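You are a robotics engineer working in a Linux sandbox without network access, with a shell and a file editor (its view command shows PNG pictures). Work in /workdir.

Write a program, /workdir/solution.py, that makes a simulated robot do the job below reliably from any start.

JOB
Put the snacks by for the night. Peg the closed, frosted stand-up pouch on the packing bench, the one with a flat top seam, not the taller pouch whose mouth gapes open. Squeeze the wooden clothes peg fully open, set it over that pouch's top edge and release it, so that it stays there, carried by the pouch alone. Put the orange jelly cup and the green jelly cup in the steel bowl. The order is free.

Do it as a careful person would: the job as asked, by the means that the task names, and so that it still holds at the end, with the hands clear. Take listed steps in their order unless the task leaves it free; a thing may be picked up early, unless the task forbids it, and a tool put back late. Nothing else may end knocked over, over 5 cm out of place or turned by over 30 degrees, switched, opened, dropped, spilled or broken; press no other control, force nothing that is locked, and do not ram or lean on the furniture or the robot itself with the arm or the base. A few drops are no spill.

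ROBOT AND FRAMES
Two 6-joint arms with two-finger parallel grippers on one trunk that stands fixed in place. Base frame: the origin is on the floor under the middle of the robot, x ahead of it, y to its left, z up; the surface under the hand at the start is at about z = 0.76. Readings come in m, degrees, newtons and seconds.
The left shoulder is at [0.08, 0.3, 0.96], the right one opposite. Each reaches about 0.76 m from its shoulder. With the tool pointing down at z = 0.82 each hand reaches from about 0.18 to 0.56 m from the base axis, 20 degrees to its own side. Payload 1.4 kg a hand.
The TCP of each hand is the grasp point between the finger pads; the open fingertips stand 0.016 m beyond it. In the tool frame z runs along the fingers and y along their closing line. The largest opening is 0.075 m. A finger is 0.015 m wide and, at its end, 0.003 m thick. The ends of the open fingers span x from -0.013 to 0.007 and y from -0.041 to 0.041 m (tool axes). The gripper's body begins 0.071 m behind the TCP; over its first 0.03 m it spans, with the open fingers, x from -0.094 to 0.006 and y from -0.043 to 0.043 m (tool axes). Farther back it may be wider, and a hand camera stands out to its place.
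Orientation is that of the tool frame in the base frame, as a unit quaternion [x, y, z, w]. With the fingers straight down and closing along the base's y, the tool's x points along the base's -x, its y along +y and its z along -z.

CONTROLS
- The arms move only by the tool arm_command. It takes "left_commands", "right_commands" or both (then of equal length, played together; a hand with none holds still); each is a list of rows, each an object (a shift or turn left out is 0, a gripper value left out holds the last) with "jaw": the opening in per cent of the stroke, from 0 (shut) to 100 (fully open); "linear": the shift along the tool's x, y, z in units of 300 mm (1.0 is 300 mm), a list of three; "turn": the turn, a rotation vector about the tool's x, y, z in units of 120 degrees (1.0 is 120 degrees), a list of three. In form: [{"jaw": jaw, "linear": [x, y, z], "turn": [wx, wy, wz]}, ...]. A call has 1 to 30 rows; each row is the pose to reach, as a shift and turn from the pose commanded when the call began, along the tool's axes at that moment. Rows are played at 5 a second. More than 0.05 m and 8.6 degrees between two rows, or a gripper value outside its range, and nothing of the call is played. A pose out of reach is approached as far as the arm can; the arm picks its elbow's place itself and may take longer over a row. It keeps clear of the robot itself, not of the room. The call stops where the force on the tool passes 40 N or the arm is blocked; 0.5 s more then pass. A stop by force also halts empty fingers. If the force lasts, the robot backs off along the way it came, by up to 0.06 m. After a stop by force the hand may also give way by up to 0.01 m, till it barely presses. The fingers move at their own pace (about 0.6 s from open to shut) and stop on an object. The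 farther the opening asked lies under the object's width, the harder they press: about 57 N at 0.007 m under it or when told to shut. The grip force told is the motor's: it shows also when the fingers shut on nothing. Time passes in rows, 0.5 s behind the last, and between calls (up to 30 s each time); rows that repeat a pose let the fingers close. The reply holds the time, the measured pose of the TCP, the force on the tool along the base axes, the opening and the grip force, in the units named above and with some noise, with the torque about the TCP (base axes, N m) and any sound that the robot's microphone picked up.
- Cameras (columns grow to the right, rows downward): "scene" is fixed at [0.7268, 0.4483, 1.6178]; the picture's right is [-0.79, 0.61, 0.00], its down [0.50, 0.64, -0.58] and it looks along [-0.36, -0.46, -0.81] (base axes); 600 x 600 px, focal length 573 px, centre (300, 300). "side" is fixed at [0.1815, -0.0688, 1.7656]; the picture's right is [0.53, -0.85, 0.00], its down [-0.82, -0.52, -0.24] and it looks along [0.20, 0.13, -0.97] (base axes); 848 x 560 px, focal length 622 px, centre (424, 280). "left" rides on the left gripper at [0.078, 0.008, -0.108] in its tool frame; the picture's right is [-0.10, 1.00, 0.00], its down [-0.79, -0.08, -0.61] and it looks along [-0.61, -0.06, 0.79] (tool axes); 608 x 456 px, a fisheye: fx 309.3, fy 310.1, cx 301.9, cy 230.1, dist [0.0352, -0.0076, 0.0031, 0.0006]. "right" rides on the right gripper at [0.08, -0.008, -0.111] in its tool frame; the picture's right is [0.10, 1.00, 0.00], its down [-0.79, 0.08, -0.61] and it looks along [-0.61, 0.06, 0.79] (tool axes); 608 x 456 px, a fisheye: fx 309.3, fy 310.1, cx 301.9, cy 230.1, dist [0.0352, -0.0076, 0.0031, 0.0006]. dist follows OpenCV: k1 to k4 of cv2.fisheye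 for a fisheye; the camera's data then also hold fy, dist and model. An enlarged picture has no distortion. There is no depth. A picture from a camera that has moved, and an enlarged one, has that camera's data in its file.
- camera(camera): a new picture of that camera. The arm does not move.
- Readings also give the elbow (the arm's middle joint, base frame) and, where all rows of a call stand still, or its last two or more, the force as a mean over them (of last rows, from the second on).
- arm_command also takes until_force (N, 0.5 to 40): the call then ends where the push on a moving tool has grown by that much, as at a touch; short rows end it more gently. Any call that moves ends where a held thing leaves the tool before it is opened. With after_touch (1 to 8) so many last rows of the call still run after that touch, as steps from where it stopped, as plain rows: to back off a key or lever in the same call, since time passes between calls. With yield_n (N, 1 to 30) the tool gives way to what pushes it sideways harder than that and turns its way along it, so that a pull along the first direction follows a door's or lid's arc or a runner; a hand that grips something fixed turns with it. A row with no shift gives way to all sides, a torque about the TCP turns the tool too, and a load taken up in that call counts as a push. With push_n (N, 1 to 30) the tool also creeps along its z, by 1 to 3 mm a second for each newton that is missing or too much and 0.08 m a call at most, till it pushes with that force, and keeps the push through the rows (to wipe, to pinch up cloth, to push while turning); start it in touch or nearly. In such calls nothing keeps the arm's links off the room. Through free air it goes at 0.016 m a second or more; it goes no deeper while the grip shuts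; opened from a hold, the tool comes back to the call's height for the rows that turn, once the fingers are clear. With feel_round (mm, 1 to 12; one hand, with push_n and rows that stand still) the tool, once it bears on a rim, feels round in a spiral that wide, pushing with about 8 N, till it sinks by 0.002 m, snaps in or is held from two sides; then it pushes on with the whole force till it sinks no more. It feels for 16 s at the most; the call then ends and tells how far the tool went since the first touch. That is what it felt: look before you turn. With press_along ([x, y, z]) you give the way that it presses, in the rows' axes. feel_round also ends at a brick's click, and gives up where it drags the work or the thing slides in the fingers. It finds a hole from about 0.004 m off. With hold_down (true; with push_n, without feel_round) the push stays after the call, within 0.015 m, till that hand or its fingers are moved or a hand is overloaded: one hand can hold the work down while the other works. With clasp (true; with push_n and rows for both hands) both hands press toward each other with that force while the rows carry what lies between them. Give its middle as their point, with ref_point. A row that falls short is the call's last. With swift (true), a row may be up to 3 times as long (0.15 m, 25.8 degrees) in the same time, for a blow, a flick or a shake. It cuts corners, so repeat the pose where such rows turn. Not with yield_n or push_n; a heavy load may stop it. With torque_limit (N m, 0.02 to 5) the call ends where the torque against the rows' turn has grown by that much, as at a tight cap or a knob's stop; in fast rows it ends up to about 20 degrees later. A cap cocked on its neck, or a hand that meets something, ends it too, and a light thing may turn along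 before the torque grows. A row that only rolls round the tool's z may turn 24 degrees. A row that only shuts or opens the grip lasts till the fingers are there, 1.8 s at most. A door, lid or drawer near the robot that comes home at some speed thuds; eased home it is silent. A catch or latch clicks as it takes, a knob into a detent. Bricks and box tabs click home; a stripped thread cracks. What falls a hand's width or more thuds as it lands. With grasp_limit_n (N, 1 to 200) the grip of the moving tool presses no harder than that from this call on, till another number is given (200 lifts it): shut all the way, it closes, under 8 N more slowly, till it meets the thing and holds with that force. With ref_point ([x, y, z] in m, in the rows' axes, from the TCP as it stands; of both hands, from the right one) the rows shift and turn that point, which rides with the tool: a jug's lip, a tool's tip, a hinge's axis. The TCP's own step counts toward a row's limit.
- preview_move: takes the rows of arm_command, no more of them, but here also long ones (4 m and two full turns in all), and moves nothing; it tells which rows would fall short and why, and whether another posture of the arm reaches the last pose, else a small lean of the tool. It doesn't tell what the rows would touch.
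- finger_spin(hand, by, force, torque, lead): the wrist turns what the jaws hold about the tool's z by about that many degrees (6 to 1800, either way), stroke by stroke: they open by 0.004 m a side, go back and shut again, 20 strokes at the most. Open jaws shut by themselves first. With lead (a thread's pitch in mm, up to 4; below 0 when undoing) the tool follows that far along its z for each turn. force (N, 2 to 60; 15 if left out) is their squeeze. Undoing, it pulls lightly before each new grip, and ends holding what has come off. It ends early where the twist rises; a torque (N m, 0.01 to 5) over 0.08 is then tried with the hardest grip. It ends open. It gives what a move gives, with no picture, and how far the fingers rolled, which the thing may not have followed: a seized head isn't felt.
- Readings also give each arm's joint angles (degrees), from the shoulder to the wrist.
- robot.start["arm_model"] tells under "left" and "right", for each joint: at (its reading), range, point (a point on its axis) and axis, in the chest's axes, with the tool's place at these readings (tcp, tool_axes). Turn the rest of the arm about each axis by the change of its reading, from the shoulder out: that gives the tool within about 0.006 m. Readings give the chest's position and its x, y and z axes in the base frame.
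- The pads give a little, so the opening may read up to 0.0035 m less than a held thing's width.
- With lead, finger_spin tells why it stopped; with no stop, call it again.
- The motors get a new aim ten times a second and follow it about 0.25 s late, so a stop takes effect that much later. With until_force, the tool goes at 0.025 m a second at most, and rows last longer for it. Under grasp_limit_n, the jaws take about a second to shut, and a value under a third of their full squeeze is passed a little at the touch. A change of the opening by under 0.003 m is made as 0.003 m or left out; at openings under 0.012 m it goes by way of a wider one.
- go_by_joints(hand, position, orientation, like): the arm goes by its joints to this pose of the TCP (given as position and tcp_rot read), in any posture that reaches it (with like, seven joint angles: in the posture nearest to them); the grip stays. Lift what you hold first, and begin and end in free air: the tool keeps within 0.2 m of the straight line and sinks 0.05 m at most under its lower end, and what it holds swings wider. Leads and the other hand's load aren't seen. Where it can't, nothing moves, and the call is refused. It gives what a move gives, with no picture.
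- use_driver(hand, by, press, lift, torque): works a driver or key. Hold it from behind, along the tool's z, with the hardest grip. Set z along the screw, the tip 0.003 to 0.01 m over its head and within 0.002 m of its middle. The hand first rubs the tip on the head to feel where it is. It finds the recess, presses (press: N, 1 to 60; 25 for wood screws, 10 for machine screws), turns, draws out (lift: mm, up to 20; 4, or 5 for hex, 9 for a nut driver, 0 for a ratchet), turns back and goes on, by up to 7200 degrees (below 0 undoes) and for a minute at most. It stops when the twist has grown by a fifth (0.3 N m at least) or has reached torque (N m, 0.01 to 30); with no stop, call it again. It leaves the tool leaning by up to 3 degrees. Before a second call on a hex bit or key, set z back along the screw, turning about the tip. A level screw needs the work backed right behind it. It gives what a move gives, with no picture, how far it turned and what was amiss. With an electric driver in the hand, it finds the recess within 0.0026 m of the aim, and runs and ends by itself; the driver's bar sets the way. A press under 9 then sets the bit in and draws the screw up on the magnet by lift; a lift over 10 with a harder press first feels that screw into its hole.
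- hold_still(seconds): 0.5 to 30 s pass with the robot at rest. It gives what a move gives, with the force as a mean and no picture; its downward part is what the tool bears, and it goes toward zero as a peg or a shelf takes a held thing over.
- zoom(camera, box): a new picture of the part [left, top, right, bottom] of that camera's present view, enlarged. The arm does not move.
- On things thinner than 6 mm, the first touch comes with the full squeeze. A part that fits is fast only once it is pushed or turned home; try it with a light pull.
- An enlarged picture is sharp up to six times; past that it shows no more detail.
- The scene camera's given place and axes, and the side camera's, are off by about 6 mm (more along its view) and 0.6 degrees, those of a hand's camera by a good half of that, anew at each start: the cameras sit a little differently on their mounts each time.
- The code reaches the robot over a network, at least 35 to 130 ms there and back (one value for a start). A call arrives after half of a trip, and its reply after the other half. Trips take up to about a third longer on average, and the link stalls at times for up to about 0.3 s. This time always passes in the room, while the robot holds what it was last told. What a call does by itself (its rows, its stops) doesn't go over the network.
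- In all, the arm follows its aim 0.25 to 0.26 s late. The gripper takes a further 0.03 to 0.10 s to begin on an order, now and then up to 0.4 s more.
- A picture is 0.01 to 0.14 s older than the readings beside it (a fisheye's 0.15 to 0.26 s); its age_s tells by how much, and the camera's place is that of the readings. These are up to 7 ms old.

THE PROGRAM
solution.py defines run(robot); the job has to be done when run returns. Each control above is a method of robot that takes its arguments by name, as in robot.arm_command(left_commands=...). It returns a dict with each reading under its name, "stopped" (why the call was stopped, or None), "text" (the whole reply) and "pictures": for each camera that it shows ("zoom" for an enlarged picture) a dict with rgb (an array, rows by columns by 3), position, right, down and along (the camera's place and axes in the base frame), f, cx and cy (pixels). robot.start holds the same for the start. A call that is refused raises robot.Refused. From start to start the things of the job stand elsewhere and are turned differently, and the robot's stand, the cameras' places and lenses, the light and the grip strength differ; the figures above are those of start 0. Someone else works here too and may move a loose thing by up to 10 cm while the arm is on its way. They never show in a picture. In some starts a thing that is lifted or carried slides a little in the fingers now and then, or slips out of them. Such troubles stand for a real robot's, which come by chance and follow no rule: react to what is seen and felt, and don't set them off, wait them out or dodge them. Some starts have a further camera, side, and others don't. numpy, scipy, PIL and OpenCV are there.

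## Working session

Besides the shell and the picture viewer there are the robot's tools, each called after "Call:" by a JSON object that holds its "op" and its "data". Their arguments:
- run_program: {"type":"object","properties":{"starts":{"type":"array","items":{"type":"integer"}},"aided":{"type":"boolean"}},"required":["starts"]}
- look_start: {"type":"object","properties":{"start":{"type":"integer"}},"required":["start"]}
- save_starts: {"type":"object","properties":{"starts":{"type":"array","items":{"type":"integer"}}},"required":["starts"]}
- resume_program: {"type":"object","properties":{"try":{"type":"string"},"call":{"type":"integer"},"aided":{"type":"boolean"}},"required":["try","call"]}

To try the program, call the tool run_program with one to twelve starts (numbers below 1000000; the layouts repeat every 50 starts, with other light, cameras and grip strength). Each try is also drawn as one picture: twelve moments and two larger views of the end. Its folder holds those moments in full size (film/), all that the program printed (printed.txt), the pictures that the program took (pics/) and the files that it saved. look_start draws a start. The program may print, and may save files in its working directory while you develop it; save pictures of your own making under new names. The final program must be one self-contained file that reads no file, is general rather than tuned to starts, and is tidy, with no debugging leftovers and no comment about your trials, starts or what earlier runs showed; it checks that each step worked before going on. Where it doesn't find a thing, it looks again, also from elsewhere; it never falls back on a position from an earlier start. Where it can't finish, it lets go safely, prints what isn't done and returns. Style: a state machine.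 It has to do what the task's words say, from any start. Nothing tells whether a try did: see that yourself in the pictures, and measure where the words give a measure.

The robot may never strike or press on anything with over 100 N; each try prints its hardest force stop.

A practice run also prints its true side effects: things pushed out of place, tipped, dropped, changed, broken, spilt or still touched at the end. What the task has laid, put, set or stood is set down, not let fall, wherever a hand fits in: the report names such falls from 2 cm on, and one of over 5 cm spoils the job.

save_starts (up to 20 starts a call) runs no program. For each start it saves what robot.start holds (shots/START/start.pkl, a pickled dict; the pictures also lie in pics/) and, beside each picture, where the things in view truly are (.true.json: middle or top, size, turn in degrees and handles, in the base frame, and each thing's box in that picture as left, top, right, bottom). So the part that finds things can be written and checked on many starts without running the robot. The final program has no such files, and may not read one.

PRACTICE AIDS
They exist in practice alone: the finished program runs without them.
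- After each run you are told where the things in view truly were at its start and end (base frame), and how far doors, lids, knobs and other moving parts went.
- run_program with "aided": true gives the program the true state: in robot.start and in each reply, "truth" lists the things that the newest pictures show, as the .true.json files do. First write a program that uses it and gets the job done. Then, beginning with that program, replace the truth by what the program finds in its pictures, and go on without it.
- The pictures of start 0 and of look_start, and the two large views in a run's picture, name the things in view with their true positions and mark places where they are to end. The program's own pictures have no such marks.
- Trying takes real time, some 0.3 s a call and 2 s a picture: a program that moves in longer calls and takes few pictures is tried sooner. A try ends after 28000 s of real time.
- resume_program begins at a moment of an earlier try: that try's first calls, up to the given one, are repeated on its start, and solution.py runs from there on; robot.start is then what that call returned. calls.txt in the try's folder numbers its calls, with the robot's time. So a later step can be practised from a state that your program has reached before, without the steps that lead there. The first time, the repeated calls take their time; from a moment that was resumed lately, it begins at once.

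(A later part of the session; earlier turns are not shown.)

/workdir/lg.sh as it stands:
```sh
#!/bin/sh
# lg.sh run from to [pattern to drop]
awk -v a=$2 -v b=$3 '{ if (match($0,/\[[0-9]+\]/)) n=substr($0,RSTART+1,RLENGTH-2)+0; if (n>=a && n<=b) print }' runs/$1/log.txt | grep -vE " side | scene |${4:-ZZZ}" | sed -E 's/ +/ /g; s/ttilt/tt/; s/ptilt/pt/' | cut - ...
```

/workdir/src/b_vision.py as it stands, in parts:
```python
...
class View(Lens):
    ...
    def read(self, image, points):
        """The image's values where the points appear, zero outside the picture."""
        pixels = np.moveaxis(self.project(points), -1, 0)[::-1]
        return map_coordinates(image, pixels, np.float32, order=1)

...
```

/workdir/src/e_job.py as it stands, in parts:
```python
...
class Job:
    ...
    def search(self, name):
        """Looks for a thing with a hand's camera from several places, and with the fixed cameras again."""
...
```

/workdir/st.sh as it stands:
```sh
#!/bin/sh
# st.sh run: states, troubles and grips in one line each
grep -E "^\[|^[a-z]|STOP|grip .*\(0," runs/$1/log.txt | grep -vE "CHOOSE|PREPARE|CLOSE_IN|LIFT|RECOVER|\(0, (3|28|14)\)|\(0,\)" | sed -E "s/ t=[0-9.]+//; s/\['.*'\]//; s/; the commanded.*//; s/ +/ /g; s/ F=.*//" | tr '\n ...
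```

```bash
cd /workdir; ./st.sh 115_start710 | cut -c1-1500; ./lg.sh 115_start710 0 60 | cut -c1-200; echo; ./st.sh 115_start707; ./st.sh 115_start700
```

```text
no side|[9] INSPECT None|[18] TAKE left| [38] grip right (0, 200) -> 0.0087|[50] INSPECT right|[59] TAKE left| [69] grip left (0, 200) -> 0.0|lift: the peg is not in the left hand|[78] INSPECT left|[87] TAKE left| [98] grip right (0, 200) -> 0.0087|[99] RELAY right|relay: no place to set the peg down|[105] RELAY right|relay: no place to set the peg down|recover: no place to set the peg down|[109] RELAY right|relay: no place to set the peg down|[113] RELAY right|relay: no place to set the peg down|[117] RELAY right|relay: no place to set the peg down|recover: no place to set the peg down|[121] RELAY right|relay: no place to set the peg down|[125] RELAY right|relay: no place to set the peg down|[129] RELAY right|relay: no place to set the peg down|recover: no place to set the peg down|[133] RELAY right|relay: no place to set the peg down|[137] RELAY right|relay: no place to set the peg down|[141] RELAY right|relay: no place to set the peg down|recover: no place to set the peg down|[145] RELAY right|relay: no place to set the peg down|[145] GIVE_UP right|recover: no place to set the peg down|[145] GIVE_UP right|recover: no place to set the peg down|[145] GIVE_UP right|recover: no place to set the peg down|[145] GIVE_UP right|recover: no place to set the peg down|[145] GIVE_UP right|recover: no place to set the peg down|
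no side
[0] t=0.0 PREPARE ['peg'] None
 [1] calibrate [-4.4 2.1 1.1]
 [3] calibrate [-0.3 -1.5 -4.8]
 [4] #1 right bowl q=1.00 at [ 630.7 -118.5 852.7] err [0.7 6.5 2.7] yaw 102.8 tt 0 intool [-181.3 231.2 269.3] up [-0.5 0.1 57.3]
[4] t=5.6 CHOOSE ['peg'] None
[9] t=5.6 INSPECT ['peg'] None
 [9] choose_taker left
 [9] vantage left -1.03
 [9] vantage right -1.39
 [17] #12 left peg q=0.99 at [364.5 -72.8 760. ] err [ 4.5 -2.8 -6. ] yaw 0.8 tt 0 intool [ 46. -2.5 162.1] up [-0.9 2.2 57.3]
 [17] trim_cameras [ 6.7 -12.6 0. ]
 [18] #13 left peg q=1.00 at [364.1 -72.1 760.5] err [ 4.1 -2.1 -5.5] yaw 1.0 tt 0 intool [ 46.1 -2.5 161.1] up [-0.7 2.5 57.2]
 [18] #14 left peg q=0.88 at [365.1 -73.8 759.3] err [ 5.1 -3.8 -6.7] yaw -180.0 tt 0 intool [ 45.9 -2.4 163.5] up [ 1.5 -3.4 57.2]
 [18] #15 left peg q=0.83 at [364.8 -74. 759.4] err [ 4.8 -4. -6.6] yaw -0.0 tt 0 intool [ 45.8 -2.8 163.3] up [-1.5 57. 6.1]
 [18] #16 left peg q=0.86 at [364.1 -73.2 760.2] err [ 4.1 -3.2 -5.8] yaw 179.9 tt 0 intool [ 45.8 -3. 162. ] up [ 1.6 57.2 -3.8]
 fork 0.801
 fork -0.795
 fork 0.179
 fork -0.118
[18] t=14.4 TAKE ['peg'] left
 [18] onto_bench left -0.84
 [18] onto_bench left -1.44
 [18] onto_bench right -0.96
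 [18] onto_bench right -4.82
 [20] grip right (0.028,) -> 0.028 F=0.0
 [22] #17 right peg q=1.00 at [358.5 -75.3 762.9] err [-1.5 -5.3 -3.1] yaw -0.7 tt 0 intool [17. 6.2 67.6] up [-4.1 0. 57.2]
 [22] #18 right peg q=1.00 at [358.3 -76. 763.8] err [-1.7 -6. -2.2] yaw -0.6 tt 0 intool [17.3 6.1 66.4] up [-4.5 0.4 57.1]
 [22] #19 right peg q=1.00 at [358.4 -75.7 763.3] err [-1.6 -5.7 -2.7] yaw -0.6 tt 0 intool [17.2 6.2 67. ] up [-4.4 0.2 57.1]
 [23] #20 right peg q=0.99 at [358.5 -75.3 762.8] err [-1.5 -5.3 -3.2] yaw -0.6 tt 0 intool [17.1 6.2 67.6] up [-4.1 0.9 57.1]
 [23] #21 right peg q=1.00 at [358.4 -75.5 762.9] err [-1.6 -5.5 -3.1] yaw -0.6 tt 0 intool [17.1 6.2 67.4] up [-4.1 0.9 57.1]
 [23] #22 right peg q=0.99 at [358.5 -75.3 762.8] err [-1.5 -5.3 -3.2] yaw -0.6 tt 0 intool [17.1 6.2 67.6] up [-4.1 0.9 57.1]
 [24] line right left [ 1.3 -0.9 1.4 0.3 0.3 0.1] F=[-0.6, 0.2, 1.3] w=0.028
[24] t=38.2 CLOSE_IN ['peg'] right
 [25] #23 right peg q=1.00 at [359.9 -73.5 761.6] err [-0.1 -3.5 -4.4] yaw -0.9 tt 0 intool [10.8 -1.2 38.2] up [-3.2 0.5 57.2]
 [25] #24 right peg q=1.00 at [359.9 -73.5 761.6] err [-0.1 -3.5 -4.4] yaw -0.9 tt 0 intool [10.8 -1.2 38.1] up [-3.2 0.5 57.2]
 [25] #25 right peg q=1.00 at [359.9 -73.5 761.6] err [-0.1 -3.5 -4.4] yaw -0.9 tt 0 intool [10.8 -1.2 38.1] up [-3.2 0.6 57.2]
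 [26] line right left [-1. -1.4 -0.2 -0. -0.1 0. ] F=[-2.3, -2.3, 1.2] w=0.028
 [27] #26 right peg q=1.00 at [360.2 -74.1 763.2] err [ 0.2 -4.1 -2.8] yaw -0.9 tt 0 intool [ 9.3 -1.7 12.9] up [-3.8 1. 57.2]
 [27] #27 right peg q=1.00 at [360.2 -74. 763.2] err [ 0.2 -4. -2.8] yaw -0.9 tt 0 intool [ 9.3 -1.7 12.9] up [-3.8 1. 57.2]
 [27] #28 right peg q=1.00 at [360.2 -74. 763.2] err [ 0.2 -4. -2.8] yaw -0.9 tt 0 intool [ 9.3 -1.7 12.9] up [-3.8 1. 57.2]
 [28] line right left [ 1.8 2.4 0.6 -0.2 -0. 0. ] F=[-2.0, -0.8, -1.8] w=0.028
 [29] #29 right peg q=0.99 at [361.8 -74. 762.3] err [ 1.8 -4. -3.7] yaw -1.2 tt 0 intool [12.3 1.3 16.4] up [-3.2 1. 57.2]
 [29] #30 right peg q=0.99 at [361.8 -74. 762.3] err [ 1.8 -4. -3.7] yaw -1.2 tt 0 intool [12.3 1.3 16.4] up [-3.2 1. 57.2]
 [29] #31 right peg q=0.99 at [361.8 -74.1 762.4] err [ 1.8 -4.1 -3.6] yaw -1.2 tt 0 intool [12.3 1.3 16.3] up [-3.3 1. 57.2]
 [30] line right left [ 0.1 0.3 0.5 -0. 0.2 -0.2] F=[-0.2, 0.0, 1.2] w=0.028
 [31] #32 right peg q=1.00 at [362.3 -71.9 761. ] err [ 2.3 -1.9 -5. ] yaw -1.1 tt 0 intool [ 9.4 1. 17.4] up [-3.7 1.1 57.2]
 [31] #33 right peg q=1.00 at [362.3 -71.8 761. ] err [ 2.3 -1.8 -5. ] yaw -1.1 tt 0 intool [ 9.4 1. 17.4] up [-3.7 1.1 57.2]
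 [31] #34 right peg q=1.00 at [362.3 -71.9 761. ] err [ 2.3 -1.9 -5. ] yaw -1.1 tt 0 intool [ 9.4 1. 17.4] up [-3.7 1.1 57.2]
 [32] line right left [-1.9 -0.5 -0.5 -0. 0. -0.1] F=[-4.4, -3.7, 0.5] w=0.028
 [33] #35 right peg q=1.00 at [361.6 -70.4 761.2] err [ 1.6 -0.4 -4.8] yaw -0.9 tt 0 intool [ 9.4 1.1 17.8] up [-3.7 1. 57.2]
 [33] #36 right peg q=1.00 at [361.6 -70.3 761.2] err [ 1.6 -0.3 -4.8] yaw -0.9 tt 0 intool [ 9.4 1.1 17.9] up [-3.7 0.9 57.2]
 [33] #37 right peg q=1.00 at [361.6 -70.4 761.2] err [ 1.6 -0.4 -4.8] yaw -0.9 tt 0 intool [ 9.4 1.1 17.8] up [-3.7 1. 57.2]
 [34] line right left [ 0.9 -0.1 0.1 -0.2 0.1 -0.1] F=[-2.0, -3.4, 0.9] w=0.028
 [35] #38 right peg q=1.00 at [360.5 -72.4 761.8] err [ 0.5 -2.4 -4.2] yaw -1.0 tt 0 intool [14.4 0.4 14.9] up [-3. 0.2 57.2]
 [35] #39 right peg q=1.00 at [360.5 -72.3 761.8] err [ 0.5 -2.3 -4.2] yaw -1.0 tt 0 intool [14.4 0.4 14.9] up [-3. 0.3 57.2]
 [35] #40 right peg q=1.00 at [360.5 -72.5 761.9] err [ 0.5 -2.5 -4.1] yaw -1.0 tt 0 intool [14.5 0.4 14.7] up [-3.1 0.4 57.2]
 [36] line right left [-0.7 0.8 -0.8 0.1 -0.3 0.3] F=[1.5, 1.8, -2.4] w=0.028
 [37] #41 right peg q=1.00 at [362.6 -71.5 760.8] err [ 2.6 -1.5 -5.2] yaw -1.2 tt 0 intool [ 9.7 -0.6 17.3] up [-3.4 0.8 57.2]
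 [37] #42 right peg q=1.00 at [362.6 -71.5 760.8] err [ 2.6 -1.5 -5.2] yaw -1.2 tt 0 intool [ 9.7 -0.6 17.3] up [-3.4 0.8 57.2]
 [37] #43 right peg q=1.00 at [362.6 -71.5 760.8] err [ 2.6 -1.5 -5.2] yaw -1.2 tt 0 intool [ 9.8 -0.6 17.3] up [-3.4 0.8 57.2]
[37] t=55.2 LIFT ['peg'] right
 [38] grip right (0, 200) -> 0.0087 F=59.8 z=759.5
 [39] line right left [-0.5 -1.1 -0.5 -0.1 -0.2 -0.1] F=[-1.0, 0.6, -2.4] w=0.0087
 [39] DROP options 57
 [42] grip right (0.021,) -> 0.0207 F=0.0 z=798.7
_deliver: dropped on purpose
[43] t=71.8 RECOVER ['peg'] right
 [44] line right left [-3.2 0.4 -2.9 -0. -0.5 -0.6] F=[0.7, 1.2, -2.6] w=0.0207
[45] t=79.2 CHOOSE ['peg'] right
[50] t=79.2 INSPECT ['peg'] right
 [50] choose_taker left
 [50] vantage left -0.48
 [50] vantage right -1.50
 [58] #54 left peg q=1.00 at [391.9 -19.1 755.3] err [ 1.9 -1.1 -16.7] yaw 1.0 tt 180 intool [-17.1 0.7 199.1] up [-0.2 1.9 57.3]
 [58] trim_cameras [ 5.2 -11.6 0. ]
 [59] #55 left peg q=1.00 at [393.2 -21.6 753.4] err [ 3.2 -3.6 -18.6] yaw 0.2 tt 180 intool [-18. 0.6 202.3] up [-0.8 2.6 57.2]
 [59] #56 left peg q=0.90 at [392.6 -20.3 754.4] err [ 2.6 -2.3 -17.6] yaw -179.8 tt 180 intool [-17.6 0.7 200.6] up [ 0.9 -2.1 57.3]
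 [59] #57 left peg q=0.87 at [393.7 -22.6 752.8] err [ 3.7 -4.6 -19.2] yaw -0.3 tt 180 intool [-18.4 0.6 203.5] up [-1.3 56.7 8.4]
 [59] #58 left peg q=0.88 at [392.1 -20.4 754.7] err [ 2.1 -2.4 -17.3] yaw -179.9 tt 180 intool [-17.4 0.2 200.4] up [ 1. 57.2 -2.5]
 fork 0.731
 fork -0.742
 fork 0.079
 fork -0.127
[59] t=85.4 TAKE ['peg'] left
 [59] onto_bench left -0.99
 [59] onto_bench left -1.20
 [59] onto_bench right -1.57
 [60] grip left (0.028,) -> 0.028 F=0.0

[9] INSPECT None|[18] TAKE right| [32] grip right (0, 200) -> 0.0092|[44] INSPECT right|[54] TAKE right|close_in: the peg is not where it was|[70] INSPECT left|[79] TAKE left| [93] grip right (0, 200) -> 0.0088|[94] RELAY right|[110] INSPECT right|[120] TAKE right| [130] grip right (0, 200) -> 0.0|lift: the peg is not in the right hand|[138] INSPECT right|[147] TAKE right| [161] grip right (0, 200) -> 0.0|lift: the peg is not in the right hand|[169] INSPECT right|[179] TAKE right| [190] grip right (0, 200) -> 0.0|lift: the peg is not in the right hand|[198] INSPECT right|[207] TAKE right| [219] grip right (0, 200) -> 0.0011|lift: the peg is not in the right hand|[227] INSPECT right|[236] TAKE right|take: the peg is not where it was|[245] INSPECT right|[254] TAKE right| [267] grip right (0, 200) -> 0.0061|[268] RELAY right|[283] INSPECT right|[293] TAKE right| [303] grip right (0, 200) -> 0.0079|[308] APPROACH right|[310] HOVER right|[322] FEEL_EDGE right|[339] STRADDLE right|[342] EASE right|[347] STRADDLE right|[352] EASE right| [354] grip right (0, 6) -> 0.0097|[354] LET_GO right|[357] GIVE_UP right|
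[9] INSPECT None|[18] TAKE left|take: the peg is not where it was|[27] INSPECT left|[39] TAKE left| [59] grip right (0, 200) -> 0.0087|[71] INSPECT right|[81] TAKE left|close_in: the fingers do not get to the peg|[102] INSPECT right|[114] TAKE left|close_in: the fingers do not get to the peg|[135] INSPECT right|[144] TAKE left|take: there is no room to take the peg|[157] INSPECT right|[166] TAKE right|[169] TAKE right|take: the peg is not where it was|[179] INSPECT right|[189] TAKE left| [212] grip right (0, 200) -> 0.0062|[213] RELAY right|[227] INSPECT right|[236] TAKE left| [246] grip left (0, 200) -> 0.0077|[251] APPROACH left|[253] HOVER left|[268] FEEL_EDGE left|[287] STRADDLE left|[296] EASE left|[301] STRADDLE left|[304] EASE left| [306] grip left (0, 6) -> 0.0092|[306] LET_GO left|[309] CHECK_PEG left|
```

```bash
cd /workdir && ./lg.sh 115_start710 59 101 | grep -v fork | awk '!/#[0-9]+ /|| !s[$1]++' | cut -c1-200; echo; ./lg.sh 115_start707 93 222 | grep -v fork | awk '!/#[0-9]+ /|| !s[$1]++' | cut -c1-170; grep bowl runs/115_start707/log.txt | cut -c1-80 | awk '{print $1,$3,$6,$7,$8,$9,$10}' | tr '\n' '|' | cut -c1-1800
```

```text
 [59] #55 left peg q=1.00 at [393.2 -21.6 753.4] err [ 3.2 -3.6 -18.6] yaw 0.2 tt 180 intool [-18. 0.6 202.3] up [-0.8 2.6 57.2]
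[59] t=85.4 TAKE ['peg'] left
 [59] onto_bench left -0.99
 [59] onto_bench left -1.20
 [59] onto_bench right -1.57
 [60] grip left (0.028,) -> 0.028 F=0.0
 [62] #59 left peg q=1.00 at [392.4 -18.5 765.1] err [ 2.4 -0.5 -6.9] yaw 2.5 tt 180 intool [-5. -8.5 73.1] up [ 1. 1.2 57.3]
 [63] line left left [-1. 2.6 -0.3 -0.4 -0.2 0.5] F=[-0.9, 2.6, 2.3] w=0.028
 [64] #62 left peg q=1.00 at [392.7 -21.6 762. ] err [ 2.7 -3.6 -10. ] yaw 2.2 tt 180 intool [-10.1 -2.5 74.8] up [-0.5 -1. 57.3]
 [65] line left left [ 0.4 1.4 0. -0.3 -0.1 -0. ] F=[-2.8, 2.8, 1.3] w=0.028
[65] t=107.8 CLOSE_IN ['peg'] left
 [66] #65 left peg q=1.00 at [391.7 -22.5 763.3] err [ 1.7 -4.5 -8.7] yaw 1.8 tt 180 intool [-8.6 -2.6 40.1] up [-0.3 1.5 57.3]
 [67] line left left [-0.6 -0.7 0.7 0.1 0.1 -0.2] F=[-2.6, 1.7, 1.4] w=0.028
 [68] #68 left peg q=1.00 at [392.9 -22.3 762.8] err [ 2.9 -4.3 -9.2] yaw 2.0 tt 180 intool [-7.2 -5.3 22.5] up [-0.7 1.5 57.3]
[68] t=111.1 LIFT ['peg'] left
 [69] grip left (0, 200) -> 0.0 F=45.4 z=767.1
lift: the peg is not in the left hand
[69] t=114.7 RECOVER ['peg'] left
 [70] grip left (0.044,) -> 0.0445 F=0.1
 [71] line left left [-2.8 5.9 -3.2 -1.2 -0.6 -0.1] F=[0.5, 0.3, -1.9] w=0.0445
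[73] t=127.0 CHOOSE ['peg'] left
[78] t=127.0 INSPECT ['peg'] left
 [78] choose_taker left
 [78] vantage left -0.86
 [78] vantage right -1.28
 [86] #81 left peg q=1.00 at [415.8 -30.4 766.4] err [ 2.8 1.6 -5.6] yaw 0.0 tt 180 intool [ 50.5 2.3 147.7] up [-1.9 1.5 57.2]
 [86] trim_cameras [ 5.1 -10.5 0. ]
 [87] #82 left peg q=1.00 at [415.8 -30.4 766.5] err [ 2.8 1.6 -5.5] yaw -0.4 tt 180 intool [ 50.4 2.4 147.6] up [-2.3 2.2 57.2]
[87] t=134.4 TAKE ['peg'] left
 [87] onto_bench left -1.05
 [87] onto_bench left -1.77
 [87] onto_bench right -1.70
 [89] grip right (0.028,) -> 0.0277 F=0.1
 [91] #86 right peg q=0.00 at [416.9 -23.4 756.8] err [ 3.9 8.6 -15.2] yaw 0.3 tt 180 intool [14. 5.8 77.3] up [-8.7 5.3 56.4]
 [92] line right left [-0.5 0.8 -0.3 -0.4 0. -0.1] F=[4.6, 2.6, -1.2] w=0.0277
 [93] #89 right peg q=0.99 at [415.2 -32.2 757.5] err [ 2.2 -0.2 -14.5] yaw -0.8 tt 180 intool [ 8.8 -0. 70.1] up [-3.4 1. 57.2]
 [94] line right left [ 0.2 -2.9 0.2 0.6 0.1 0.1] F=[-2.6, -2.0, 1.3] w=0.0277
[94] t=159.1 CLOSE_IN ['peg'] right
 [95] #92 right peg q=1.00 at [413. -33.9 759.8] err [ 0. -1.9 -12.2] yaw -0.6 tt 180 intool [12.7 -1.8 28.7] up [-2.7 1.5 57.2]
 [96] line right left [ 0.6 -0.2 -0.5 0.1 0. -0.1] F=[-2.9, -1.6, 1.3] w=0.0277
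 [97] #95 right peg q=0.97 at [412.9 -34.4 760.7] err [ -0.1 -2.4 -11.3] yaw -0.4 tt 180 intool [12.1 0.1 10.9] up [-3. 2.6 57.2]
[97] t=162.8 LIFT ['peg'] right
 [98] grip right (0, 200) -> 0.0087 F=58.8 z=758.2
 [99] line right left [ 1. 1.6 0.3 -0.4 0.1 0.3] F=[-0.3, 0.3, -2.0] w=0.0087
[99] t=168.4 RELAY ['peg'] right
 [99] onto_bench right -inf
relay: no place to set the peg down
[99] t=168.4 RECOVER ['peg'] right
 [100] line right left [-2.8 -0.5 -0.6 0. -0.4 -0.1] F=[-0.1, 0.6, -2.0] w=0.0087
[101] t=176.3 CHOOSE ['peg'] right

 [93] grip right (0, 200) -> 0.0088 F=54.3 z=772.5
 [94] line right left [-4.1 -3.2 -6.1 0.2 -0.5 0.6] F=[1.0, -1.4, -2.2] w=0.0088
[94] t=148.6 RELAY ['peg'] right
 [94] onto_bench right -1.63
 [98] line right left [ 0.1 -0. 0.5 0.2 -0. -0.1] F=[-1.1, -0.1, 3.2] w=0.0088
 [99] line right left [-0.3 -0.7 -0.1 -0.1 -0.1 -0.1] F=[-0.4, 0.5, 2.9] w=0.0088
 [100] line right left [-2.3 -6.8 -0.4 1.3 -0.4 -0.4] F=[0.8, -0.6, 4.3] w=0.0088
 [101] grip right (0.021,) -> 0.0207 F=0.1 z=767.7
 [102] line right left [ 2.1 4. -0.2 -1. 0.6 0.2] F=[-0.2, -1.4, -2.7] w=0.0209
 [103] line right left [ 0.1 -0.3 0.6 0. -0.3 0.2] F=[1.2, -1.3, -3.7] w=0.0209
[105] t=184.2 CHOOSE ['peg'] right
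[110] t=184.2 INSPECT ['peg'] right
 [110] choose_taker right
 [110] vantage left -0.71
 [110] vantage right -0.51
 [119] #100 right peg q=0.93 at [ 441.8 -279.9 762.1] err [ 7.8 -3.9 -5.9] yaw -1.1 tt 90 intool [ -7.9 0.9 141.5] up [-4. -5.1 56.9]
 [119] trim_cameras [ 3.1 -10. 0. ]
 [120] #101 right peg q=0.94 at [ 441. -279.8 762.9] err [ 7. -3.8 -5.1] yaw -1.3 tt 90 intool [ -7.5 0.6 140.5] up [-4.2 -9. 56.4]
[120] t=189.4 TAKE ['peg'] right
 [121] grip right (0.028,) -> 0.0277 F=0.0
 [123] #105 right peg q=0.96 at [ 428.2 -274.2 756.4] err [ -5.8 1.8 -11.6] yaw 1.1 tt 90 intool [11.1 -8.3 85.2] up [-3.3 57.2 0.4]
 [124] line right left [ 0.8 -0. -1.8 0.1 -0.1 -0. ] F=[0.2, -0.5, 1.8] w=0.0277
 [125] #108 right peg q=0.97 at [ 427.9 -271.7 756.4] err [ -6.1 4.3 -11.6] yaw 1.5 tt 90 intool [15.8 -1. 75.3] up [-3.6 57.2 -0.1]
 [126] line right left [ 0. -0.2 0.4 -0.2 -0. 0.3] F=[0.2, -0.4, 1.2] w=0.0277
[126] t=208.6 CLOSE_IN ['peg'] right
 [127] #111 right peg q=0.98 at [ 428.8 -271.3 758.1] err [-5.2 4.7 -9.9] yaw 1.4 tt 90 intool [14.4 0.8 45.1] up [-3.6 57.1 2.3]
 [128] line right left [ 0.3 0.1 0.6 0.1 0.1 -0.1] F=[0.4, -0.7, 1.1] w=0.0277
 [129] #114 right peg q=0.97 at [ 429.5 -270.7 758.3] err [-4.5 5.3 -9.7] yaw 1.3 tt 90 intool [14.2 1.1 26.6] up [-4.4 57.1 0.9]
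[129] t=211.9 LIFT ['peg'] right
 SOUND ['heard: thud']
 [130] grip right (0, 200) -> 0.0 F=42.2 z=755.7
lift: the peg is not in the right hand
[130] t=215.2 RECOVER ['peg'] right
 [131] grip right (0.044,) -> 0.0437 F=0.1
 [132] line right left [-0.1 1.5 -1.5 -0.3 -0. -0.4] F=[-0.2, 0.5, -2.4] w=0.0437
[133] t=224.1 CHOOSE ['peg'] right
[138] t=224.1 INSPECT ['peg'] right
 [138] choose_taker right
 [138] vantage left -0.90
 [138] vantage right -0.40
 [146] #127 right peg q=0.91 at [ 445.8 -247.7 759.7] err [ 2.8 -2.7 -8.3] yaw 4.8 tt 90 intool [ -6.3 2.8 137.8] up [ 2.4 -10.2 56.3]
 [146] trim_cameras [ 2.7 -9.7 0. ]
 [147] #128 right peg q=0.91 at [ 446.1 -247.9 759.5] err [ 3.1 -2.9 -8.5] yaw 5.4 tt 90 intool [ -6.4 2.7 138.1] up [ 2.9 -11.8 56. ]
[147] t=229.4 TAKE ['peg'] right
 [148] grip right (0.028,) -> 0.0277 F=0.1
 [150] #132 right peg q=0.95 at [ 438.4 -243.4 756. ] err [ -4.6 1.6 -12. ] yaw 0.3 tt 90 intool [11.7 -5.5 84.6] up [-3.9 57.2 1. ]
 [151] line right left [ 0.2 -0.8 0.2 0.3 0. -0.1] F=[0.8, -0.9, 1.0] w=0.0277
 [152] #135 right peg q=0.98 at [ 438.1 -241.2 755.9] err [ -4.9 3.8 -12.1] yaw 0.7 tt 90 intool [15.5 -2.5 76.2] up [-4.3 57.1 -0.5]
 [153] line right left [-0.8 0. 0. -0.1 -0.1 -0.1] F=[0.0, -1.1, 1.6] w=0.0277
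[153] t=247.7 CLOSE_IN ['peg'] right
 [154] #138 right peg q=0.98 at [ 438.6 -240.3 757.6] err [ -4.4 4.7 -10.4] yaw 0.7 tt 90 intool [14.6 0. 44.2] up [-3.9 57.2 0.5]
 [155] line right left [ 2. 0.3 -0.4 -0.1 -0.2 -0.1] F=[0.4, -0.8, 1.6] w=0.0277
 [156] #141 right peg q=0.98 at [ 439. -239.7 757.9] err [ -4. 5.3 -10.1] yaw 0.6 tt 90 intool [15.5 0.6 25.7] up [-4.3 57.1 0.6]
 [157] line right left [-0.2 1.2 -1.4 -0.4 -0.1 0.1] F=[1.9, -1.8, -2.6] w=0.0277
 [158] #144 right peg q=0.98 at [ 439.4 -239.9 758.6] err [-3.6 5.1 -9.4] yaw 0.5 tt 90 intool [12.7 2. 24. ] up [-4.4 57.1 1. ]
 [159] line right left [-0.7 -1.4 1.2 0.4 0. -0.2] F=[3.1, -1.6, -2.2] w=0.0277
 [160] #147 right peg q=0.98 at [ 439.5 -241.1 758.6] err [-3.5 3.9 -9.4] yaw 0.3 tt 90 intool [11.1 -0.9 26.7] up [-5.6 57. 0.7]
[160] t=256.1 LIFT ['peg'] right
 SOUND ['heard: thud']
 [161] grip right (0, 200) -> 0.0 F=42.3 z=761.1
lift: the peg is not in the right hand
[161] t=259.0 RECOVER ['peg'] right
 [162] grip right (0.044,) -> 0.0445 F=0.0
 [163] line right left [ 2.5 4.6 -5.7 -1.2 0.4 -0.3] F=[-0.4, 0.0, -2.1] w=0.0445
[164] t=269.2 CHOOSE ['peg'] right
[169] t=269.2 INSPECT ['peg'] right
 [169] choose_taker right
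 [169] vantage left -0.81
 [169] vantage right -1.09
 [178] #160 right peg q=0.96 at [ 481.3 -242.7 765.1] err [17.3 -8.7 -2.9] yaw -4.1 tt 90 intool [ 26. 1.7 218.8] up [-4.7 -0.4 57.1]
 [178] trim_cameras [ 4.5 -11.1 0. ]
 [179] #161 right peg q=0.95 at [ 481.9 -243.2 764.6] err [17.9 -9.2 -3.4] yaw -6.5 tt 90 intool [ 25.9 1.8 219.8] up [-6.2 -0.5 57. ]
[179] t=275.4 TAKE ['peg'] right
 [180] grip right (0.028,) -> 0.0275 F=0.1
 [183] #165 right peg q=0.96 at [ 460.1 -232.2 756.9] err [ -3.9 1.8 -11.1] yaw 0.4 tt 90 intool [ 8.3 -12.9 82.9] up [-7.4 56.8 -1.1]
 [184] line right left [ 1.4 1.3 -0.5 -0.2 -0. -0.2] F=[1.2, 0.3, -1.3] w=0.0275
 [185] #168 right peg q=0.99 at [ 460.4 -232.3 756.3] err [ -3.6 1.7 -11.7] yaw 0.4 tt 90 intool [12.3 1.6 76.6] up [-3.3 57.2 -0.2]
 [186] line right left [-1.6 -0.7 1.4 0.1 -0.3 0.2] F=[-0.3, -1.0, 2.0] w=0.0275
[186] t=297.4 CLOSE_IN ['peg'] right
 [187] #171 right peg q=0.99 at [ 460.1 -229.7 757.5] err [ -3.9 4.3 -10.5] yaw 0.6 tt 90 intool [14.1 -2. 47.4] up [-4. 57.1 1.3]
 [188] line right left [-0.8 -1.6 1. 0.2 -0.5 0.1] F=[-0.4, -1.0, 2.8] w=0.0275
 [189] #174 right peg q=0.98 at [ 460.6 -229.6 758.6] err [-3.4 4.4 -9.4] yaw 0.5 tt 90 intool [12.5 -1. 26.3] up [-2.8 57.2 1.7]
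[189] t=300.5 LIFT ['peg'] right
 SOUND ['heard: thud']
 [190] grip right (0, 200) -> 0.0 F=42.6 z=755.3
lift: the peg is not in the right hand
[190] t=303.9 RECOVER ['peg'] right
 [191] grip right (0.044,) -> 0.0441 F=0.1
 [192] line right left [ 0.9 0.7 -1. -0.3 0.2 0.1] F=[-0.4, 0.5, -1.5] w=0.0441
[193] t=313.4 CHOOSE ['peg'] right
[198] t=313.4 INSPECT ['peg'] right
 [198] choose_taker right
 [198] vantage left -1.88
 [198] vantage right -2.05
 [206] #186 right peg q=0.91 at [ 481.6 -210.4 765. ] err [ 3.6 -4.4 -3. ] yaw -0.7 tt 90 intool [-27.4 1. 192.9] up [-4.3 8. 56.6]
 [206] trim_cameras [ 4.1 -11.2 0. ]
 [207] #187 right peg q=0.92 at [ 482.2 -211.2 763.7] err [ 4.2 -5.2 -4.3] yaw -1.4 tt 90 intool [-27.8 1.1 194.4] up [-5.4 11.1 56. ]
[207] t=319.6 TAKE ['peg'] right
 [207] onto_bench left -1.52
 [207] onto_bench right -0.21
 [207] onto_bench right -0.44
 [208] grip right (0.028,) -> 0.0281 F=0.0
 [210] #191 right peg q=0.89 at [ 488.9 -193.6 753.6] err [ 10.9 12.4 -14.4] yaw 1.2 tt 90 intool [-31.5 16.7 98.9] up [-0.8 56.7 8.5]
 [211] #194 right peg q=0.93 at [ 477.1 -205.9 762.2] err [-0.9 0.1 -5.8] yaw 0.3 tt 90 intool [-21.5 15.4 82.7] up [-1.3 57.2 -2.8]
 [212] line right left [-1. -2.9 0.2 -0.1 -0.3 -0.2] F=[-2.3, -1.4, 1.9] w=0.0281
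 [213] line right left [ 0. -0. -0.6 -0. 0.1 0.1] F=[-2.4, 0.4, 1.1] w=0.0281
[213] t=341.1 CLOSE_IN ['peg'] right
 [214] #197 right peg q=0.92 at [ 475.5 -208.9 763.4] err [-2.5 -2.9 -4.6] yaw -0.0 tt 90 intool [-17.7 4.2 47.9] up [-1.2 57.3 1. ]
 [215] line right left [-0.1 0.7 0.3 0.1 0.1 -0.3] F=[-2.7, 0.4, 2.0] w=0.0281
 [216] #200 right peg q=0.93 at [ 468.4 -218. 766.1] err [ -9.6 -12. -1.9] yaw 0.4 tt 90 intool [-17.2 3.4 29.3] up [-0.3 56.9 6.4]
 [217] line right left [-6. -1.6 8.6 0.5 -1.8 -0.1] F=[-12.2, -3.9, 14.1] w=0.0283
 [218] #203 right peg q=0.93 at [ 472.6 -209.6 763.9] err [-5.4 -3.6 -4.1] yaw 0.5 tt 90 intool [-23. 3.8 33.3] up [-0.5 57.2 3.3]
[218] t=347.3 LIFT ['peg'] right
 [219] grip right (0, 200) -> 0.0011 F=54.5 z=762.6
lift: the peg is not in the right hand
[219] t=350.9 RECOVER ['peg'] right
 [220] grip right (0.044,) -> 0.0437 F=0.0
 [221] line right left [ 2.9 -11.8 -4.5 2.8 1.2 0.1] F=[-0.7, -0.4, -2.9] w=0.0439
[222] t=362.1 CHOOSE ['peg'] right
[4] right at [ 580.8 -186.3 851.4]|[4] right at [ 581.7 -189.5 845.5]|[5] side at [ 580.9 -186.2 851.2]|[11] side at [ 581.7 -186.8 850.4]|[40] side at [ 579.4 -189.5 851.2]|[46] side at [ 578.4 -189.3 852.5]|[66] side at [ 580.4 -191.2 851.2]|[72] side at [ 580.5 -191.2 851.1]|[106] side at [ 583.3 -195. 851.1]|[112] side at [ 582.7 -195. 852.6]|[134] side at [ 584. -196.3 851.3]|[140] side at [ 583.9 -196.2 851.3]|[165] side at [ 583.6 -196. 851.1]|[171] side at [ 582.4 -195.7 852.5]|[194] side at [ 585.4 -197.3 851.3]|[200] side at [ 584.9 -196.8 852.1]|[223] side at [ 584.8 -197.4 851.5]|[229] side at [ 584.8 -197.4 851.5]|[241] side at [ 580.5 -197.9 851.1]|[247] side at [ 580. -198. 852.1]|[279] side at [ 620.7 -187.9 851.5]|[285] side at [ 620.2 -187.7 851.9]|
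```

```bash
cd /workdir && cat > t82.py <<'E'
import re,glob,numpy as np
rows=[]
for d in sorted(glob.glob('runs/1*_start*')):
    n=int(d.split('/')[1].split('_')[0])
    if n<100: continue
    try: L=open(d+'/log.txt').read().split('\n')
    except: continue
    for i,l in enumerate(L):
        if 'LIFT' in l and "['peg']" in l:
            fits=[x for x in L[i-4:i] if 'intool' in x]
            best=max(fits,key=lambda x: float(re.search(r'q=([\d.]+)',x).group(1)))
            it=np.array(re.search(r'intool \[([^\]]*)\]',best).group(1).split(),float)
            up=np.array(re.search(r'up \[([^\]]*)\]',best).group(1).split(),float)
            if abs(up[1])<40 or it[2]<21 or it[0]<5: continue
            g=[x for x in L[i+1:i+8] if 'grip' in x]
            w=[float(re.search(r'-> ([\d.e-]+)',x).group(1)) for x in g]
            F=[x for x in L[i-6:i] if ' line ' in x][-1]
            al=it[0]*.866+it[2]*.5; dn=-it[0]*.5+it[2]*.866
            rows.append((d[5:],it,up,round(al,1),round(dn,1),w[:3],F.split('F=')[1].split(']')[0]))
rows.sort(key=lambda r:r[4])
print(len(rows))
for r in rows:
    if r[5][0]<0.005 or r[4]>16.2 or (len(r[5])>2 and r[5][2]<0.005): print(*r)
a=np.array([(r[3],r[4],r[5][0]) for r in rows]); print(np.percentile(a,[5,25,50,75,95],axis=0))
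E
python3 t82.py; sed -n 1,75p src/a_geometry.py | grep -nE "PEG|PINCH|PADS|MOUTH"; grep -n "def grip" -A22 src/c_arm.py
```

```text
56
113_start606 [12.9 -0.2 25.2] [-3.3 57.1 -3. ] 23.8 15.4 [0.004, 0.0043, 0.004] [-1.2, 0.3, 2.9
115_start707 [14.2  1.1 26.6] [-4.4 57.1  0.9] 25.6 15.9 [0.0, 0.0437] [0.4, -0.7, 1.1
107_start219 [14.3 -2.7 27.1] [ 0.3 57.2 -4. ] 25.9 16.3 [0.0081, 0.0081, 0.0078] [3.0, -6.2, -2.5
108_start306 [12.  -0.3 25.7] [-3.  57.1 -3.1] 23.2 16.3 [0.0077, 0.0084, 0.0077] [-2.5, 2.6, 1.1
113_start606 [13.1  1.6 26.4] [-2.1 57.2 -2.6] 24.5 16.3 [0.0053, 0.0054, 0.0053] [-0.7, -0.7, 1.6
113_start608 [14.  -0.8 27.1] [-2.9 57.2 -1.6] 25.7 16.5 [0.0076, 0.0079, 0.0076] [-0.8, -0.2, 1.5
112_start276 [12.6 -1.7 26.4] [-5.  57.  -2.9] 24.1 16.6 [0.0077, 0.008, 0.0077] [4.4, -1.5, -2.2
112_start326 [13.9  0.6 27.2] [-3.4 57.1 -2.6] 25.6 16.6 [0.0078, 0.0078, 0.0075] [0.3, -0.3, 1.7
115_start707 [12.8 -1.  26.7] [-5.1 57.1  0.5] 24.4 16.7 [0.0, 0.0441] [-0.4, -1.0, 2.8
107_start215 [13.9 -4.7 27.7] [ 0.1 57.1 -4.3] 25.9 17.0 [0.0076, 0.0079, 0.0076] [-0.6, 2.3, 2.0
112_start226 [11.4 -2.8 26.2] [-3.  57.  -4.7] 23.0 17.0 [0.0078, 0.0084, 0.0078] [0.3, -5.2, 3.4
113_start606 [12.5 -0.7 26.8] [-3.9 57.1 -2.7] 24.2 17.0 [0.0, 0.0435] [-2.2, 1.5, 1.1
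105_start363 [13.  -1.2 27.7] [-1.6 57.1  4. ] 25.1 17.5 [0.0076, 0.0079, 0.0076] [-0.4, -0.7, 1.5
115_start707 [11.1 -0.9 26.7] [-5.6 57.   0.7] 23.0 17.6 [0.0, 0.0445] [3.1, -1.6, -2.2
108_start225 [12.4  0.7 28.1] [-2.6 57.2  1.3] 24.8 18.1 [0.0078, 0.0082, 0.0078] [-1.2, -0.1, 1.4
100_start210 [11.8 -1.2 29.3] [-0.7 57.2 -3.5] 24.9 19.5 [0.0081, 0.0084, 0.0081] [-0.7, 1.8, 1.4
106_start214 [11.3 -2.2 31.1] [-6.1 56.9 -3. ] 25.3 21.3 [0.0054, 0.0054, 0.0054] [-1.4, 3.3, 1.5
108_start226 [11.7 -5.2 32. ] [-2.4 57.  -5.5] 26.1 21.9 [0.0076, 0.0078, 0.0076] [1.0, -7.1, 2.5
106_start212 [16.9 -0.1 44.7] [-2.1 57.2 -3. ] 37.0 30.3 [0.0076, 0.0079, 0.0076] [-0.8, -2.6, 0.9
106_start207 [14.8  2.3 44. ] [-0.2 57.3  1.8] 34.8 30.7 [0.0078, 0.0081, 0.0078] [0.3, 0.9, 1.9
108_start220 [14.4 -0.6 44.2] [-1.9 57.2 -2.1] 34.6 31.1 [0.0078, 0.0081, 0.0078] [-0.9, 1.5, 2.1
107_start221 [14.7 -1.3 44.5] [-2.8 57.2  1.8] 35.0 31.2 [0.0078, 0.0081, 0.0078] [-2.7, -3.2, 2.6
108_start223 [14.8 -1.7 44.7] [-5.1 57.   2.5] 35.2 31.3 [0.0064, 0.0068, 0.0064] [-0.2, -0.6, 1.1
100_start208 [14.1 -0.1 44.8] [-2.8 57.2 -2.3] 34.6 31.7 [0.0076, 0.008, 0.0076] [-2.0, 0.5, 1.3
106_start212 [16.5 -2.5 46.5] [-2.5 57.1 -3.6] 37.5 32.0 [0.0076, 0.0079, 0.0076] [1.0, -0.1, 0.9
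107_start220 [13.  -1.6 45.2] [-2.3 57.2 -2.6] 33.9 32.6 [0.0076, 0.0078, 0.0076] [-0.2, 0.5, 1.9
108_start224 [16.4  1.5 47.5] [-2.1 57.1  3.6] 38.0 32.9 [0.0079, 0.0084, 0.0079] [-6.0, -1.1, 1.7
100_start209 [14.5 -1.6 46.7] [-0.9 57.3 -2.1] 35.9 33.2 [0.0081, 0.0081, 0.0078] [-1.4, -0.5, 2.2
105_start408 [12.6  1.7 45.6] [-2.9 57.2 -2.1] 33.7 33.2 [0.0081, 0.0084, 0.0081] [0.4, -0.4, 1.5
108_start223 [14.2  0.6 47.1] [ 1.3 57.2  2.2] 35.8 33.7 [0.0078, 0.0081, 0.0078] [-1.3, -0.6, 0.2
107_start216 [12.9 -3.5 47.2] [ 1.6 57.2 -3.7] 34.8 34.4 [0.0077, 0.0079, 0.0077] [0.5, 0.0, 2.5
105_start207 [12.9  2.5 47.7] [-0.5 57.3  2. ] 35.0 34.9 [0.0075, 0.0078, 0.0075] [-2.4, -2.8, 2.2
108_start315 [15.  -5.  50.9] [-1.3 57.2 -2.1] 38.4 36.6 [0.0077, 0.0077, 0.0077] [-2.5, 2.6, 2.4
107_start217 [10.2  1.  48.7] [-2.  57.3  0.3] 33.2 37.1 [0.0074, 0.0082, 0.0074] [0.6, 1.1, 1.8
[[2.3150e+01 1.3900e+01 0.0000e+00]
 [2.4200e+01 1.5200e+01 7.6000e-03]
 [2.5100e+01 1.6550e+01 7.7000e-03]
 [3.3750e+01 3.0800e+01 7.8000e-03]
 [3.7125e+01 3.4525e+01 8.1000e-03]]
181:    def grip(self, width, force=200):
182-        self.play([self.command] * 3, 100 * width / STROKE, grasp_limit_n=force)
183-        return self.width
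184-
185-
186-def through(stations, count):
187-    """Evenly spaced joint positions along a chain of stations."""
188-    legs = [np.linspace(a, b, count, endpoint=False) for a, b in zip(stations, stations[1:])]
189-    return np.concatenate([*legs, stations[-1:]])
190-
191-
192-class Link:
193-    """The robot's latest readings, and its cameras with their corrections."""
194-
195-    def __init__(self, robot):
196-        self.robot, self.readings = robot, robot.start
197-        self.arms = {name: Arm(self, name) for name in ('left', 'right')}
198-        pictures = robot.start['pictures']
199-        self.fixed = [name for name in ('side', 'scene') if name in pictures]
200-        self.gains = {name: white_balance(picture) for name, picture in pictures.items()}
201-        self.lenses = {name: Lens(picture) for name, picture in pictures.items()}
202-        self.mounts = {name: inverse(arm.tool) @ self.lenses[name].frame for name, arm in self.arms.items()}
203-        self.offsets = {name: np.zeros(3) for name in pictures}  # of a hand's camera: in the tool frame
```

```bash
cd /workdir && cat exp.sh exp_head.py; grep -nE "PEG_|PINCH|PADS|MOUTH" src/a_geometry.py src/c_arm.py; sed -n 120,183p src/c_arm.py; sed -n 126,132p runs/115_start707/calls.txt | cut -c1-150; ls runs/115_start707/fit11[3-7]*
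```

```text
#!/bin/sh
cd /workdir; cat src/[a-e]_*.py exp_head.py $1 > solution.py

np.set_printoptions(precision=1, suppress=True, linewidth=200)
def T(o, name): return [t for t in o.get('truth', []) if t['name'].startswith(name)]
def tool_of(o, n): return pose(o[n+'_position'], Rotation.from_quat(o[n+'_tcp_rot']).as_matrix())
def rel(robot, o, n, d, k=1, **kw):
    R = tool_of(o, n)[:3, :3]; v = R.T @ np.array(d)
    return robot.arm_command(**{n+'_commands': [{'linear': list(v*(i+1)/k/0.3)} for i in range(k)]}, **kw)
class Fake:
    def __init__(s, r):
        s.r = r; s.Refused = r.Refused; s.start = dict(r.start); s.start['pictures'] = {}
        for c in ('side', 'scene', 'left', 'right'):
            try: s.start['pictures'][c] = r.camera(camera=c)['pictures'][c]
            except r.Refused: pass
    def __getattr__(s, k):
        f = getattr(s.r, k)
        def g(**kw):
            o = f(**kw)
            if o.get('truth') and o.get('pictures'): s.last = o
            if o.get('stopped'): print('STOP', o['stopped'])
            if 'heard' in o.get('text', ''): print('SOUND')
            return o
        return g
import pickle
class Probe:
    def __init__(s, robot, run):
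        s.robot = Fake(robot); s.job = Job(s.robot); s.L = s.job.link
        d = pickle.load(open(f'/workdir/runs/{run}/state.pkl', 'rb')); s.L.offsets, s.L.gains, s.pouch, s.grip = d['offsets'], d['gains'], d['pouch'], d['grip']
        s.arm = s.job.arms[d['arm']]; s.R = s.arm.tool[:3, :3]; s.P0 = s.pouch.copy()
    def see(s, tag=''):
        arm = s.arm
        view = s.L.look(arm.name, at(arm.tool @ s.grip @ shift(0.028)), 0.06)
        s.pouch, q = fit_pouch(view, match_pouch(view, s.P0, 0.012, [0]), (0.005, 0.005, 0.003, 0.15, 0.5, 1))
        peg, q2 = fit_peg(view, arm.tool @ s.grip, (0.001, 0.001, 0.001, 0.5, 2, 1), PEG_OPEN)
        s.peg = peg
        p = at(inverse(s.pouch) @ peg @ MOUTH) - [0, 0, SEAM_TOP]
        if tag: print(tag, p * 1000, f'{q:.2f} {q2:.2f}', arm.width, [np.round(np.array(t.get('pivot', t['centre'])) * 1000).astype(int).tolist() for t in T(s.robot.last, 'clothes peg jaw') + T(s.robot.last, 'green')], [t.get('tilt') for t in T(s.robot.last, 'green') + T(s.robot.last, 'clothes peg')[-1:]], [t.get('now') for t in T(s.robot.last, 'clothes peg jaw')], s.L.readings[arm.name + '_grasp_force'])
        return p
    def go(s, goal, tol=(0.003, 0.0004, 0.0015), n=5, pace=0.3):
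        for i in range(n):
            p = s.see(); miss = np.array(goal) - p
            if (abs(miss) < tol).all(): break
            s.move(miss, pace)
        return p

    def move(s, miss, pace=0.3):
        m = s.grip @ MOUTH
        goal = at(s.arm.tool @ m) + s.pouch[:3, :3] @ miss
        s.arm.line(pose(goal - s.R @ at(m), s.R), pace)

def tell(o, tag=''):
    j, p = T(o, 'clothes peg jaw'), [t for t in T(o, 'clothes peg') if t['name'] == 'clothes peg']
    if j and p: print(tag, o.get('time'), np.round(np.array(j[0]['pivot']) * 1000).astype(int), j[0]['now'], 'tilt', p[0]['tilt'], 'w', o.get('left_width'), np.round(np.array(j[0].get('axis', [0,0,0])), 2).tolist(), 'SOUND' if 'heard' in o.get('text', '') else '')
    else: print(tag, 'no truth')

def watch(robot, waits=(0.5, 0.5, 2, 5, 20), n=5):
    tell(robot.arm_command(left_commands=[{'jaw': 60, 'linear': [0, 0, -1e-4]}]))
    for i in range(n): tell(robot.preview_move(left_commands=[{'linear': [0, 0, -0.01]}]), 'p')
    robot.zoom(camera='left', box=[200, 150, 400, 350])
    for s in waits:
        o = robot.hold_still(seconds=s); tell(o)
        j = T(o, 'clothes peg jaw')
        if not j or j[0]['pivot'][2] < 0.8: break
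    robot.zoom(camera='left', box=[200, 150, 400, 350])
def seat(P, x0, y0, depth):
    arm = P.arm
    def step(dz, dy):
        arm.creep(P.grip @ MOUTH, dz, P.pouch[:3, Y], dy)
        return P.see()
    p = P.see()
    P.move([x0 - p[0], 0, 0.014 - p[2]]); p = P.see()
    for i in range(8):
        if p[2] < 0.002: break
        p = step(-0.003, y0 - p[1] if abs(p[1] - y0) > 0.0004 else 0)
    print('entry', p * 1000)
    for i in range(6):
        if p[2] < -depth + 0.0015: break
        p = step(max(-0.01, -depth - p[2]), 0); print(p * 1000, end=' ')
    P.see('seated')

def ease(robot, limits=(14, 6, 1, 1)):
    for f in limits:
        o = robot.arm_command(left_commands=[{'jaw': 0}] * 3, grasp_limit_n=f)
        tell(o, f'limit {f} F {o["left_grasp_force"]} pouch {[(t.get("tilt"), t.get("yaw")) for t in T(o, "green")]}')
        if T(o, "green")[0].get('tilt') is None: break
def enter(P, x0, y0, depth, skew):
    arm = P.arm
    def step(dz, dy):
        arm.creep(P.grip @ MOUTH, dz, P.pouch[:3, Y], dy)
        return P.see()
    P.R = turn(Z, skew)[:3, :3] @ P.R
    p = P.see()
    P.move([x0 - p[0], 0, 0.016 - p[2]]); p = P.see()
    for i in range(9):
        if p[2] < 0.002: break
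        p = step(-0.003, y0 - p[1] if abs(p[1] - y0) > 0.0004 else 0)
    print('entry', p * 1000, 'skew', np.degrees(np.arcsin((inverse(P.pouch) @ P.peg)[1, 1])))
    for i in range(6):
        if p[2] < -depth + 0.0008: break
        p = step(max(-0.003, -depth - p[2]), 0); print(p * 1000, end=' ')
    P.see('seated')

def cycle(robot, limits):
    for f in limits:
        o = robot.arm_command(left_commands=[{'jaw': 0}] * 3, grasp_limit_n=f)
    tell(o, f'limits {limits} F {o["left_grasp_force"]}')
    o = robot.arm_command(left_commands=[{'jaw': 26}] * 3)
    g = T(o, "green")[0]
    tell(o, f'   open {g.get("tilt"), g.get("yaw")}')
    if g.get('tilt') is None: return False
    o = robot.arm_command(left_commands=[{'jaw': 0}] * 3, grasp_limit_n=5)
    o = robot.arm_command(left_commands=[{'jaw': 0}] * 3, grasp_limit_n=28)
    g = T(o, "green")[0]
    tell(o, f'   regrip {g.get("tilt"), g.get("yaw")}')
    return g.get('tilt') is not None
src/a_geometry.py:91:PEG_HALF = np.array([0.036, 0.005, 0.006])
src/a_geometry.py:92:PEG_OPEN, PEG_ON_SEAM = 12.0, 4.5  # the angle between its slats
src/a_geometry.py:93:MOUTH, PINCH = shift(PEG_HALF[X]), shift(-0.0205)  # its tip, and where the fingers squeeze its tails
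src/a_geometry.py:110:    'peg': [shift(z=PEG_HALF[Y if roll % 180 else Z]) @ turn(X, roll) for roll in range(0, 360, 90)],
src/c_arm.py:21:PADS = shift(-0.001, 0, 0.011)  # where the fingers bear on a small thing
                self.lead = np.clip(self.lead + change, -PLAY, PLAY)
            self.command = aims[-1]
        return None

    def follow(self, stations, pace=1.0, **options):
        """Goes through the joint positions, easing in and out. Returns why it stopped, or None."""
        path = through([self.solve(self.command)[0], *stations], 40)
        tools = self.frames(path)[-1]
        steps = np.array([untwist(step) for step in inverse(tools[:-1]) @ tools[1:]])
        rows = np.maximum(norm(steps[:, :3], axis=1) / 0.03, norm(steps[:, 3:], axis=1) / 5.2) / pace
        clock = np.r_[0, np.cumsum(rows + 1e-9)]
        count = int(clock[-1]) + 1
        times = clock[-1] * (1 - np.cos(np.pi * np.r_[1:count + 1, count] / count)) / 2
        joints = np.stack([np.interp(times, clock, angle) for angle in path.T], -1)
        return self.play(self.frames(joints)[-1], **options)

    def advance(self, changes, pace=0.5, **options):
        """Turns the joints by a series of changes, aiming farther by the play of those that reverse."""
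        aims, lead = [self.solve(self.command)[0]], self.lead
        for change in changes:
            slack = np.where(abs(change) > 0.005, np.sign(change) * PLAY - lead, 0)
            aims += [aims[-1] + slack, aims[-1] + slack + change]
            lead = lead + slack
        return self.follow(aims[1:], pace, **options)

    def line(self, goal, pace=0.5, **options):
        """Goes straight to a pose."""
        start = self.tool
        step = untwist(inverse(start) @ goal)
        count = int(norm(step[:3]) / 0.015) + 1
        path, slack = self.solve(np.array([start @ twist(step * k / count) for k in range(count + 1)]))
        if slack[-1] < 0:
            raise Setback(f'the {self.name} arm cannot reach')
        return self.advance(np.diff(path, axis=0) * (np.ptp(path, axis=0) > 0.07), pace, **options)

    def stroke(self, point, direction, distance, drop):
        """Lifts a point of the tool and brings it down again, a distance aside and a drop lower.

        The shoulder alone does the lifting, so that a blocked stroke pushes only downward.
        All joints arrive from the same side each time, so that friction spoils the stroke least.
        """
        aim, movers = self.solve(self.command)[0], np.eye(6)[[0, 1, 3]]
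        spots = at(self.frames(np.r_[[aim], aim + 0.1 * movers])[-1] @ point)
        level = direction @ inverse(spots[1:] - spots[0]) @ movers * 0.1 * (abs(distance) > 0.0004)
        rise = 0.1 * movers[1] / (spots[2] - spots[0])[Z]
        goal, up = aim + distance * level - drop * rise + (PLAY - self.lead) * movers[1], 0.025 * rise
        stations = [aim, aim + up, goal + up + 0.006 * level, goal + up, goal + up / 2, goal]
        return self.play(self.frames(through(stations, 5)[1:])[-1])

    def place(self, goal, within=0.0025, pace=0.5):
        """Goes straight to a pose and corrects until the readings agree, or something bears the tool."""
        above = np.inf
        for _ in range(5):
            error = untwist(inverse(self.tool) @ goal)
            above, before = (at(self.tool) - at(goal))[Z], above
            if norm(error[:3]) < within and norm(error[3:]) < 1.5 or 0.004 < 0.85 * before < above:
                return
            stopped = self.line(goal, pace)
            if stopped:
                raise Setback(f'the {self.name} arm stopped: {stopped}')

    def grip(self, width, force=200):
        self.play([self.command] * 3, 100 * width / STROKE, grasp_limit_n=force)
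        return self.width
126 208.6 s arm_command
127 208.7 s zoom
128 211.9 s arm_command
129 212.0 s zoom
130 215.2 s arm_command
131 216.6 s arm_command
132 218.8 s arm_command
runs/115_start707/fit113.pkl
runs/115_start707/fit113_right_peg_0.98.jpg
runs/115_start707/fit114.pkl
runs/115_start707/fit114_right_peg_0.97.jpg
runs/115_start707/fit115.pkl
runs/115_start707/fit115_right_peg_0.97.jpg
runs/115_start707/fit116.pkl
runs/115_start707/fit116_right_peg_0.97.jpg
```

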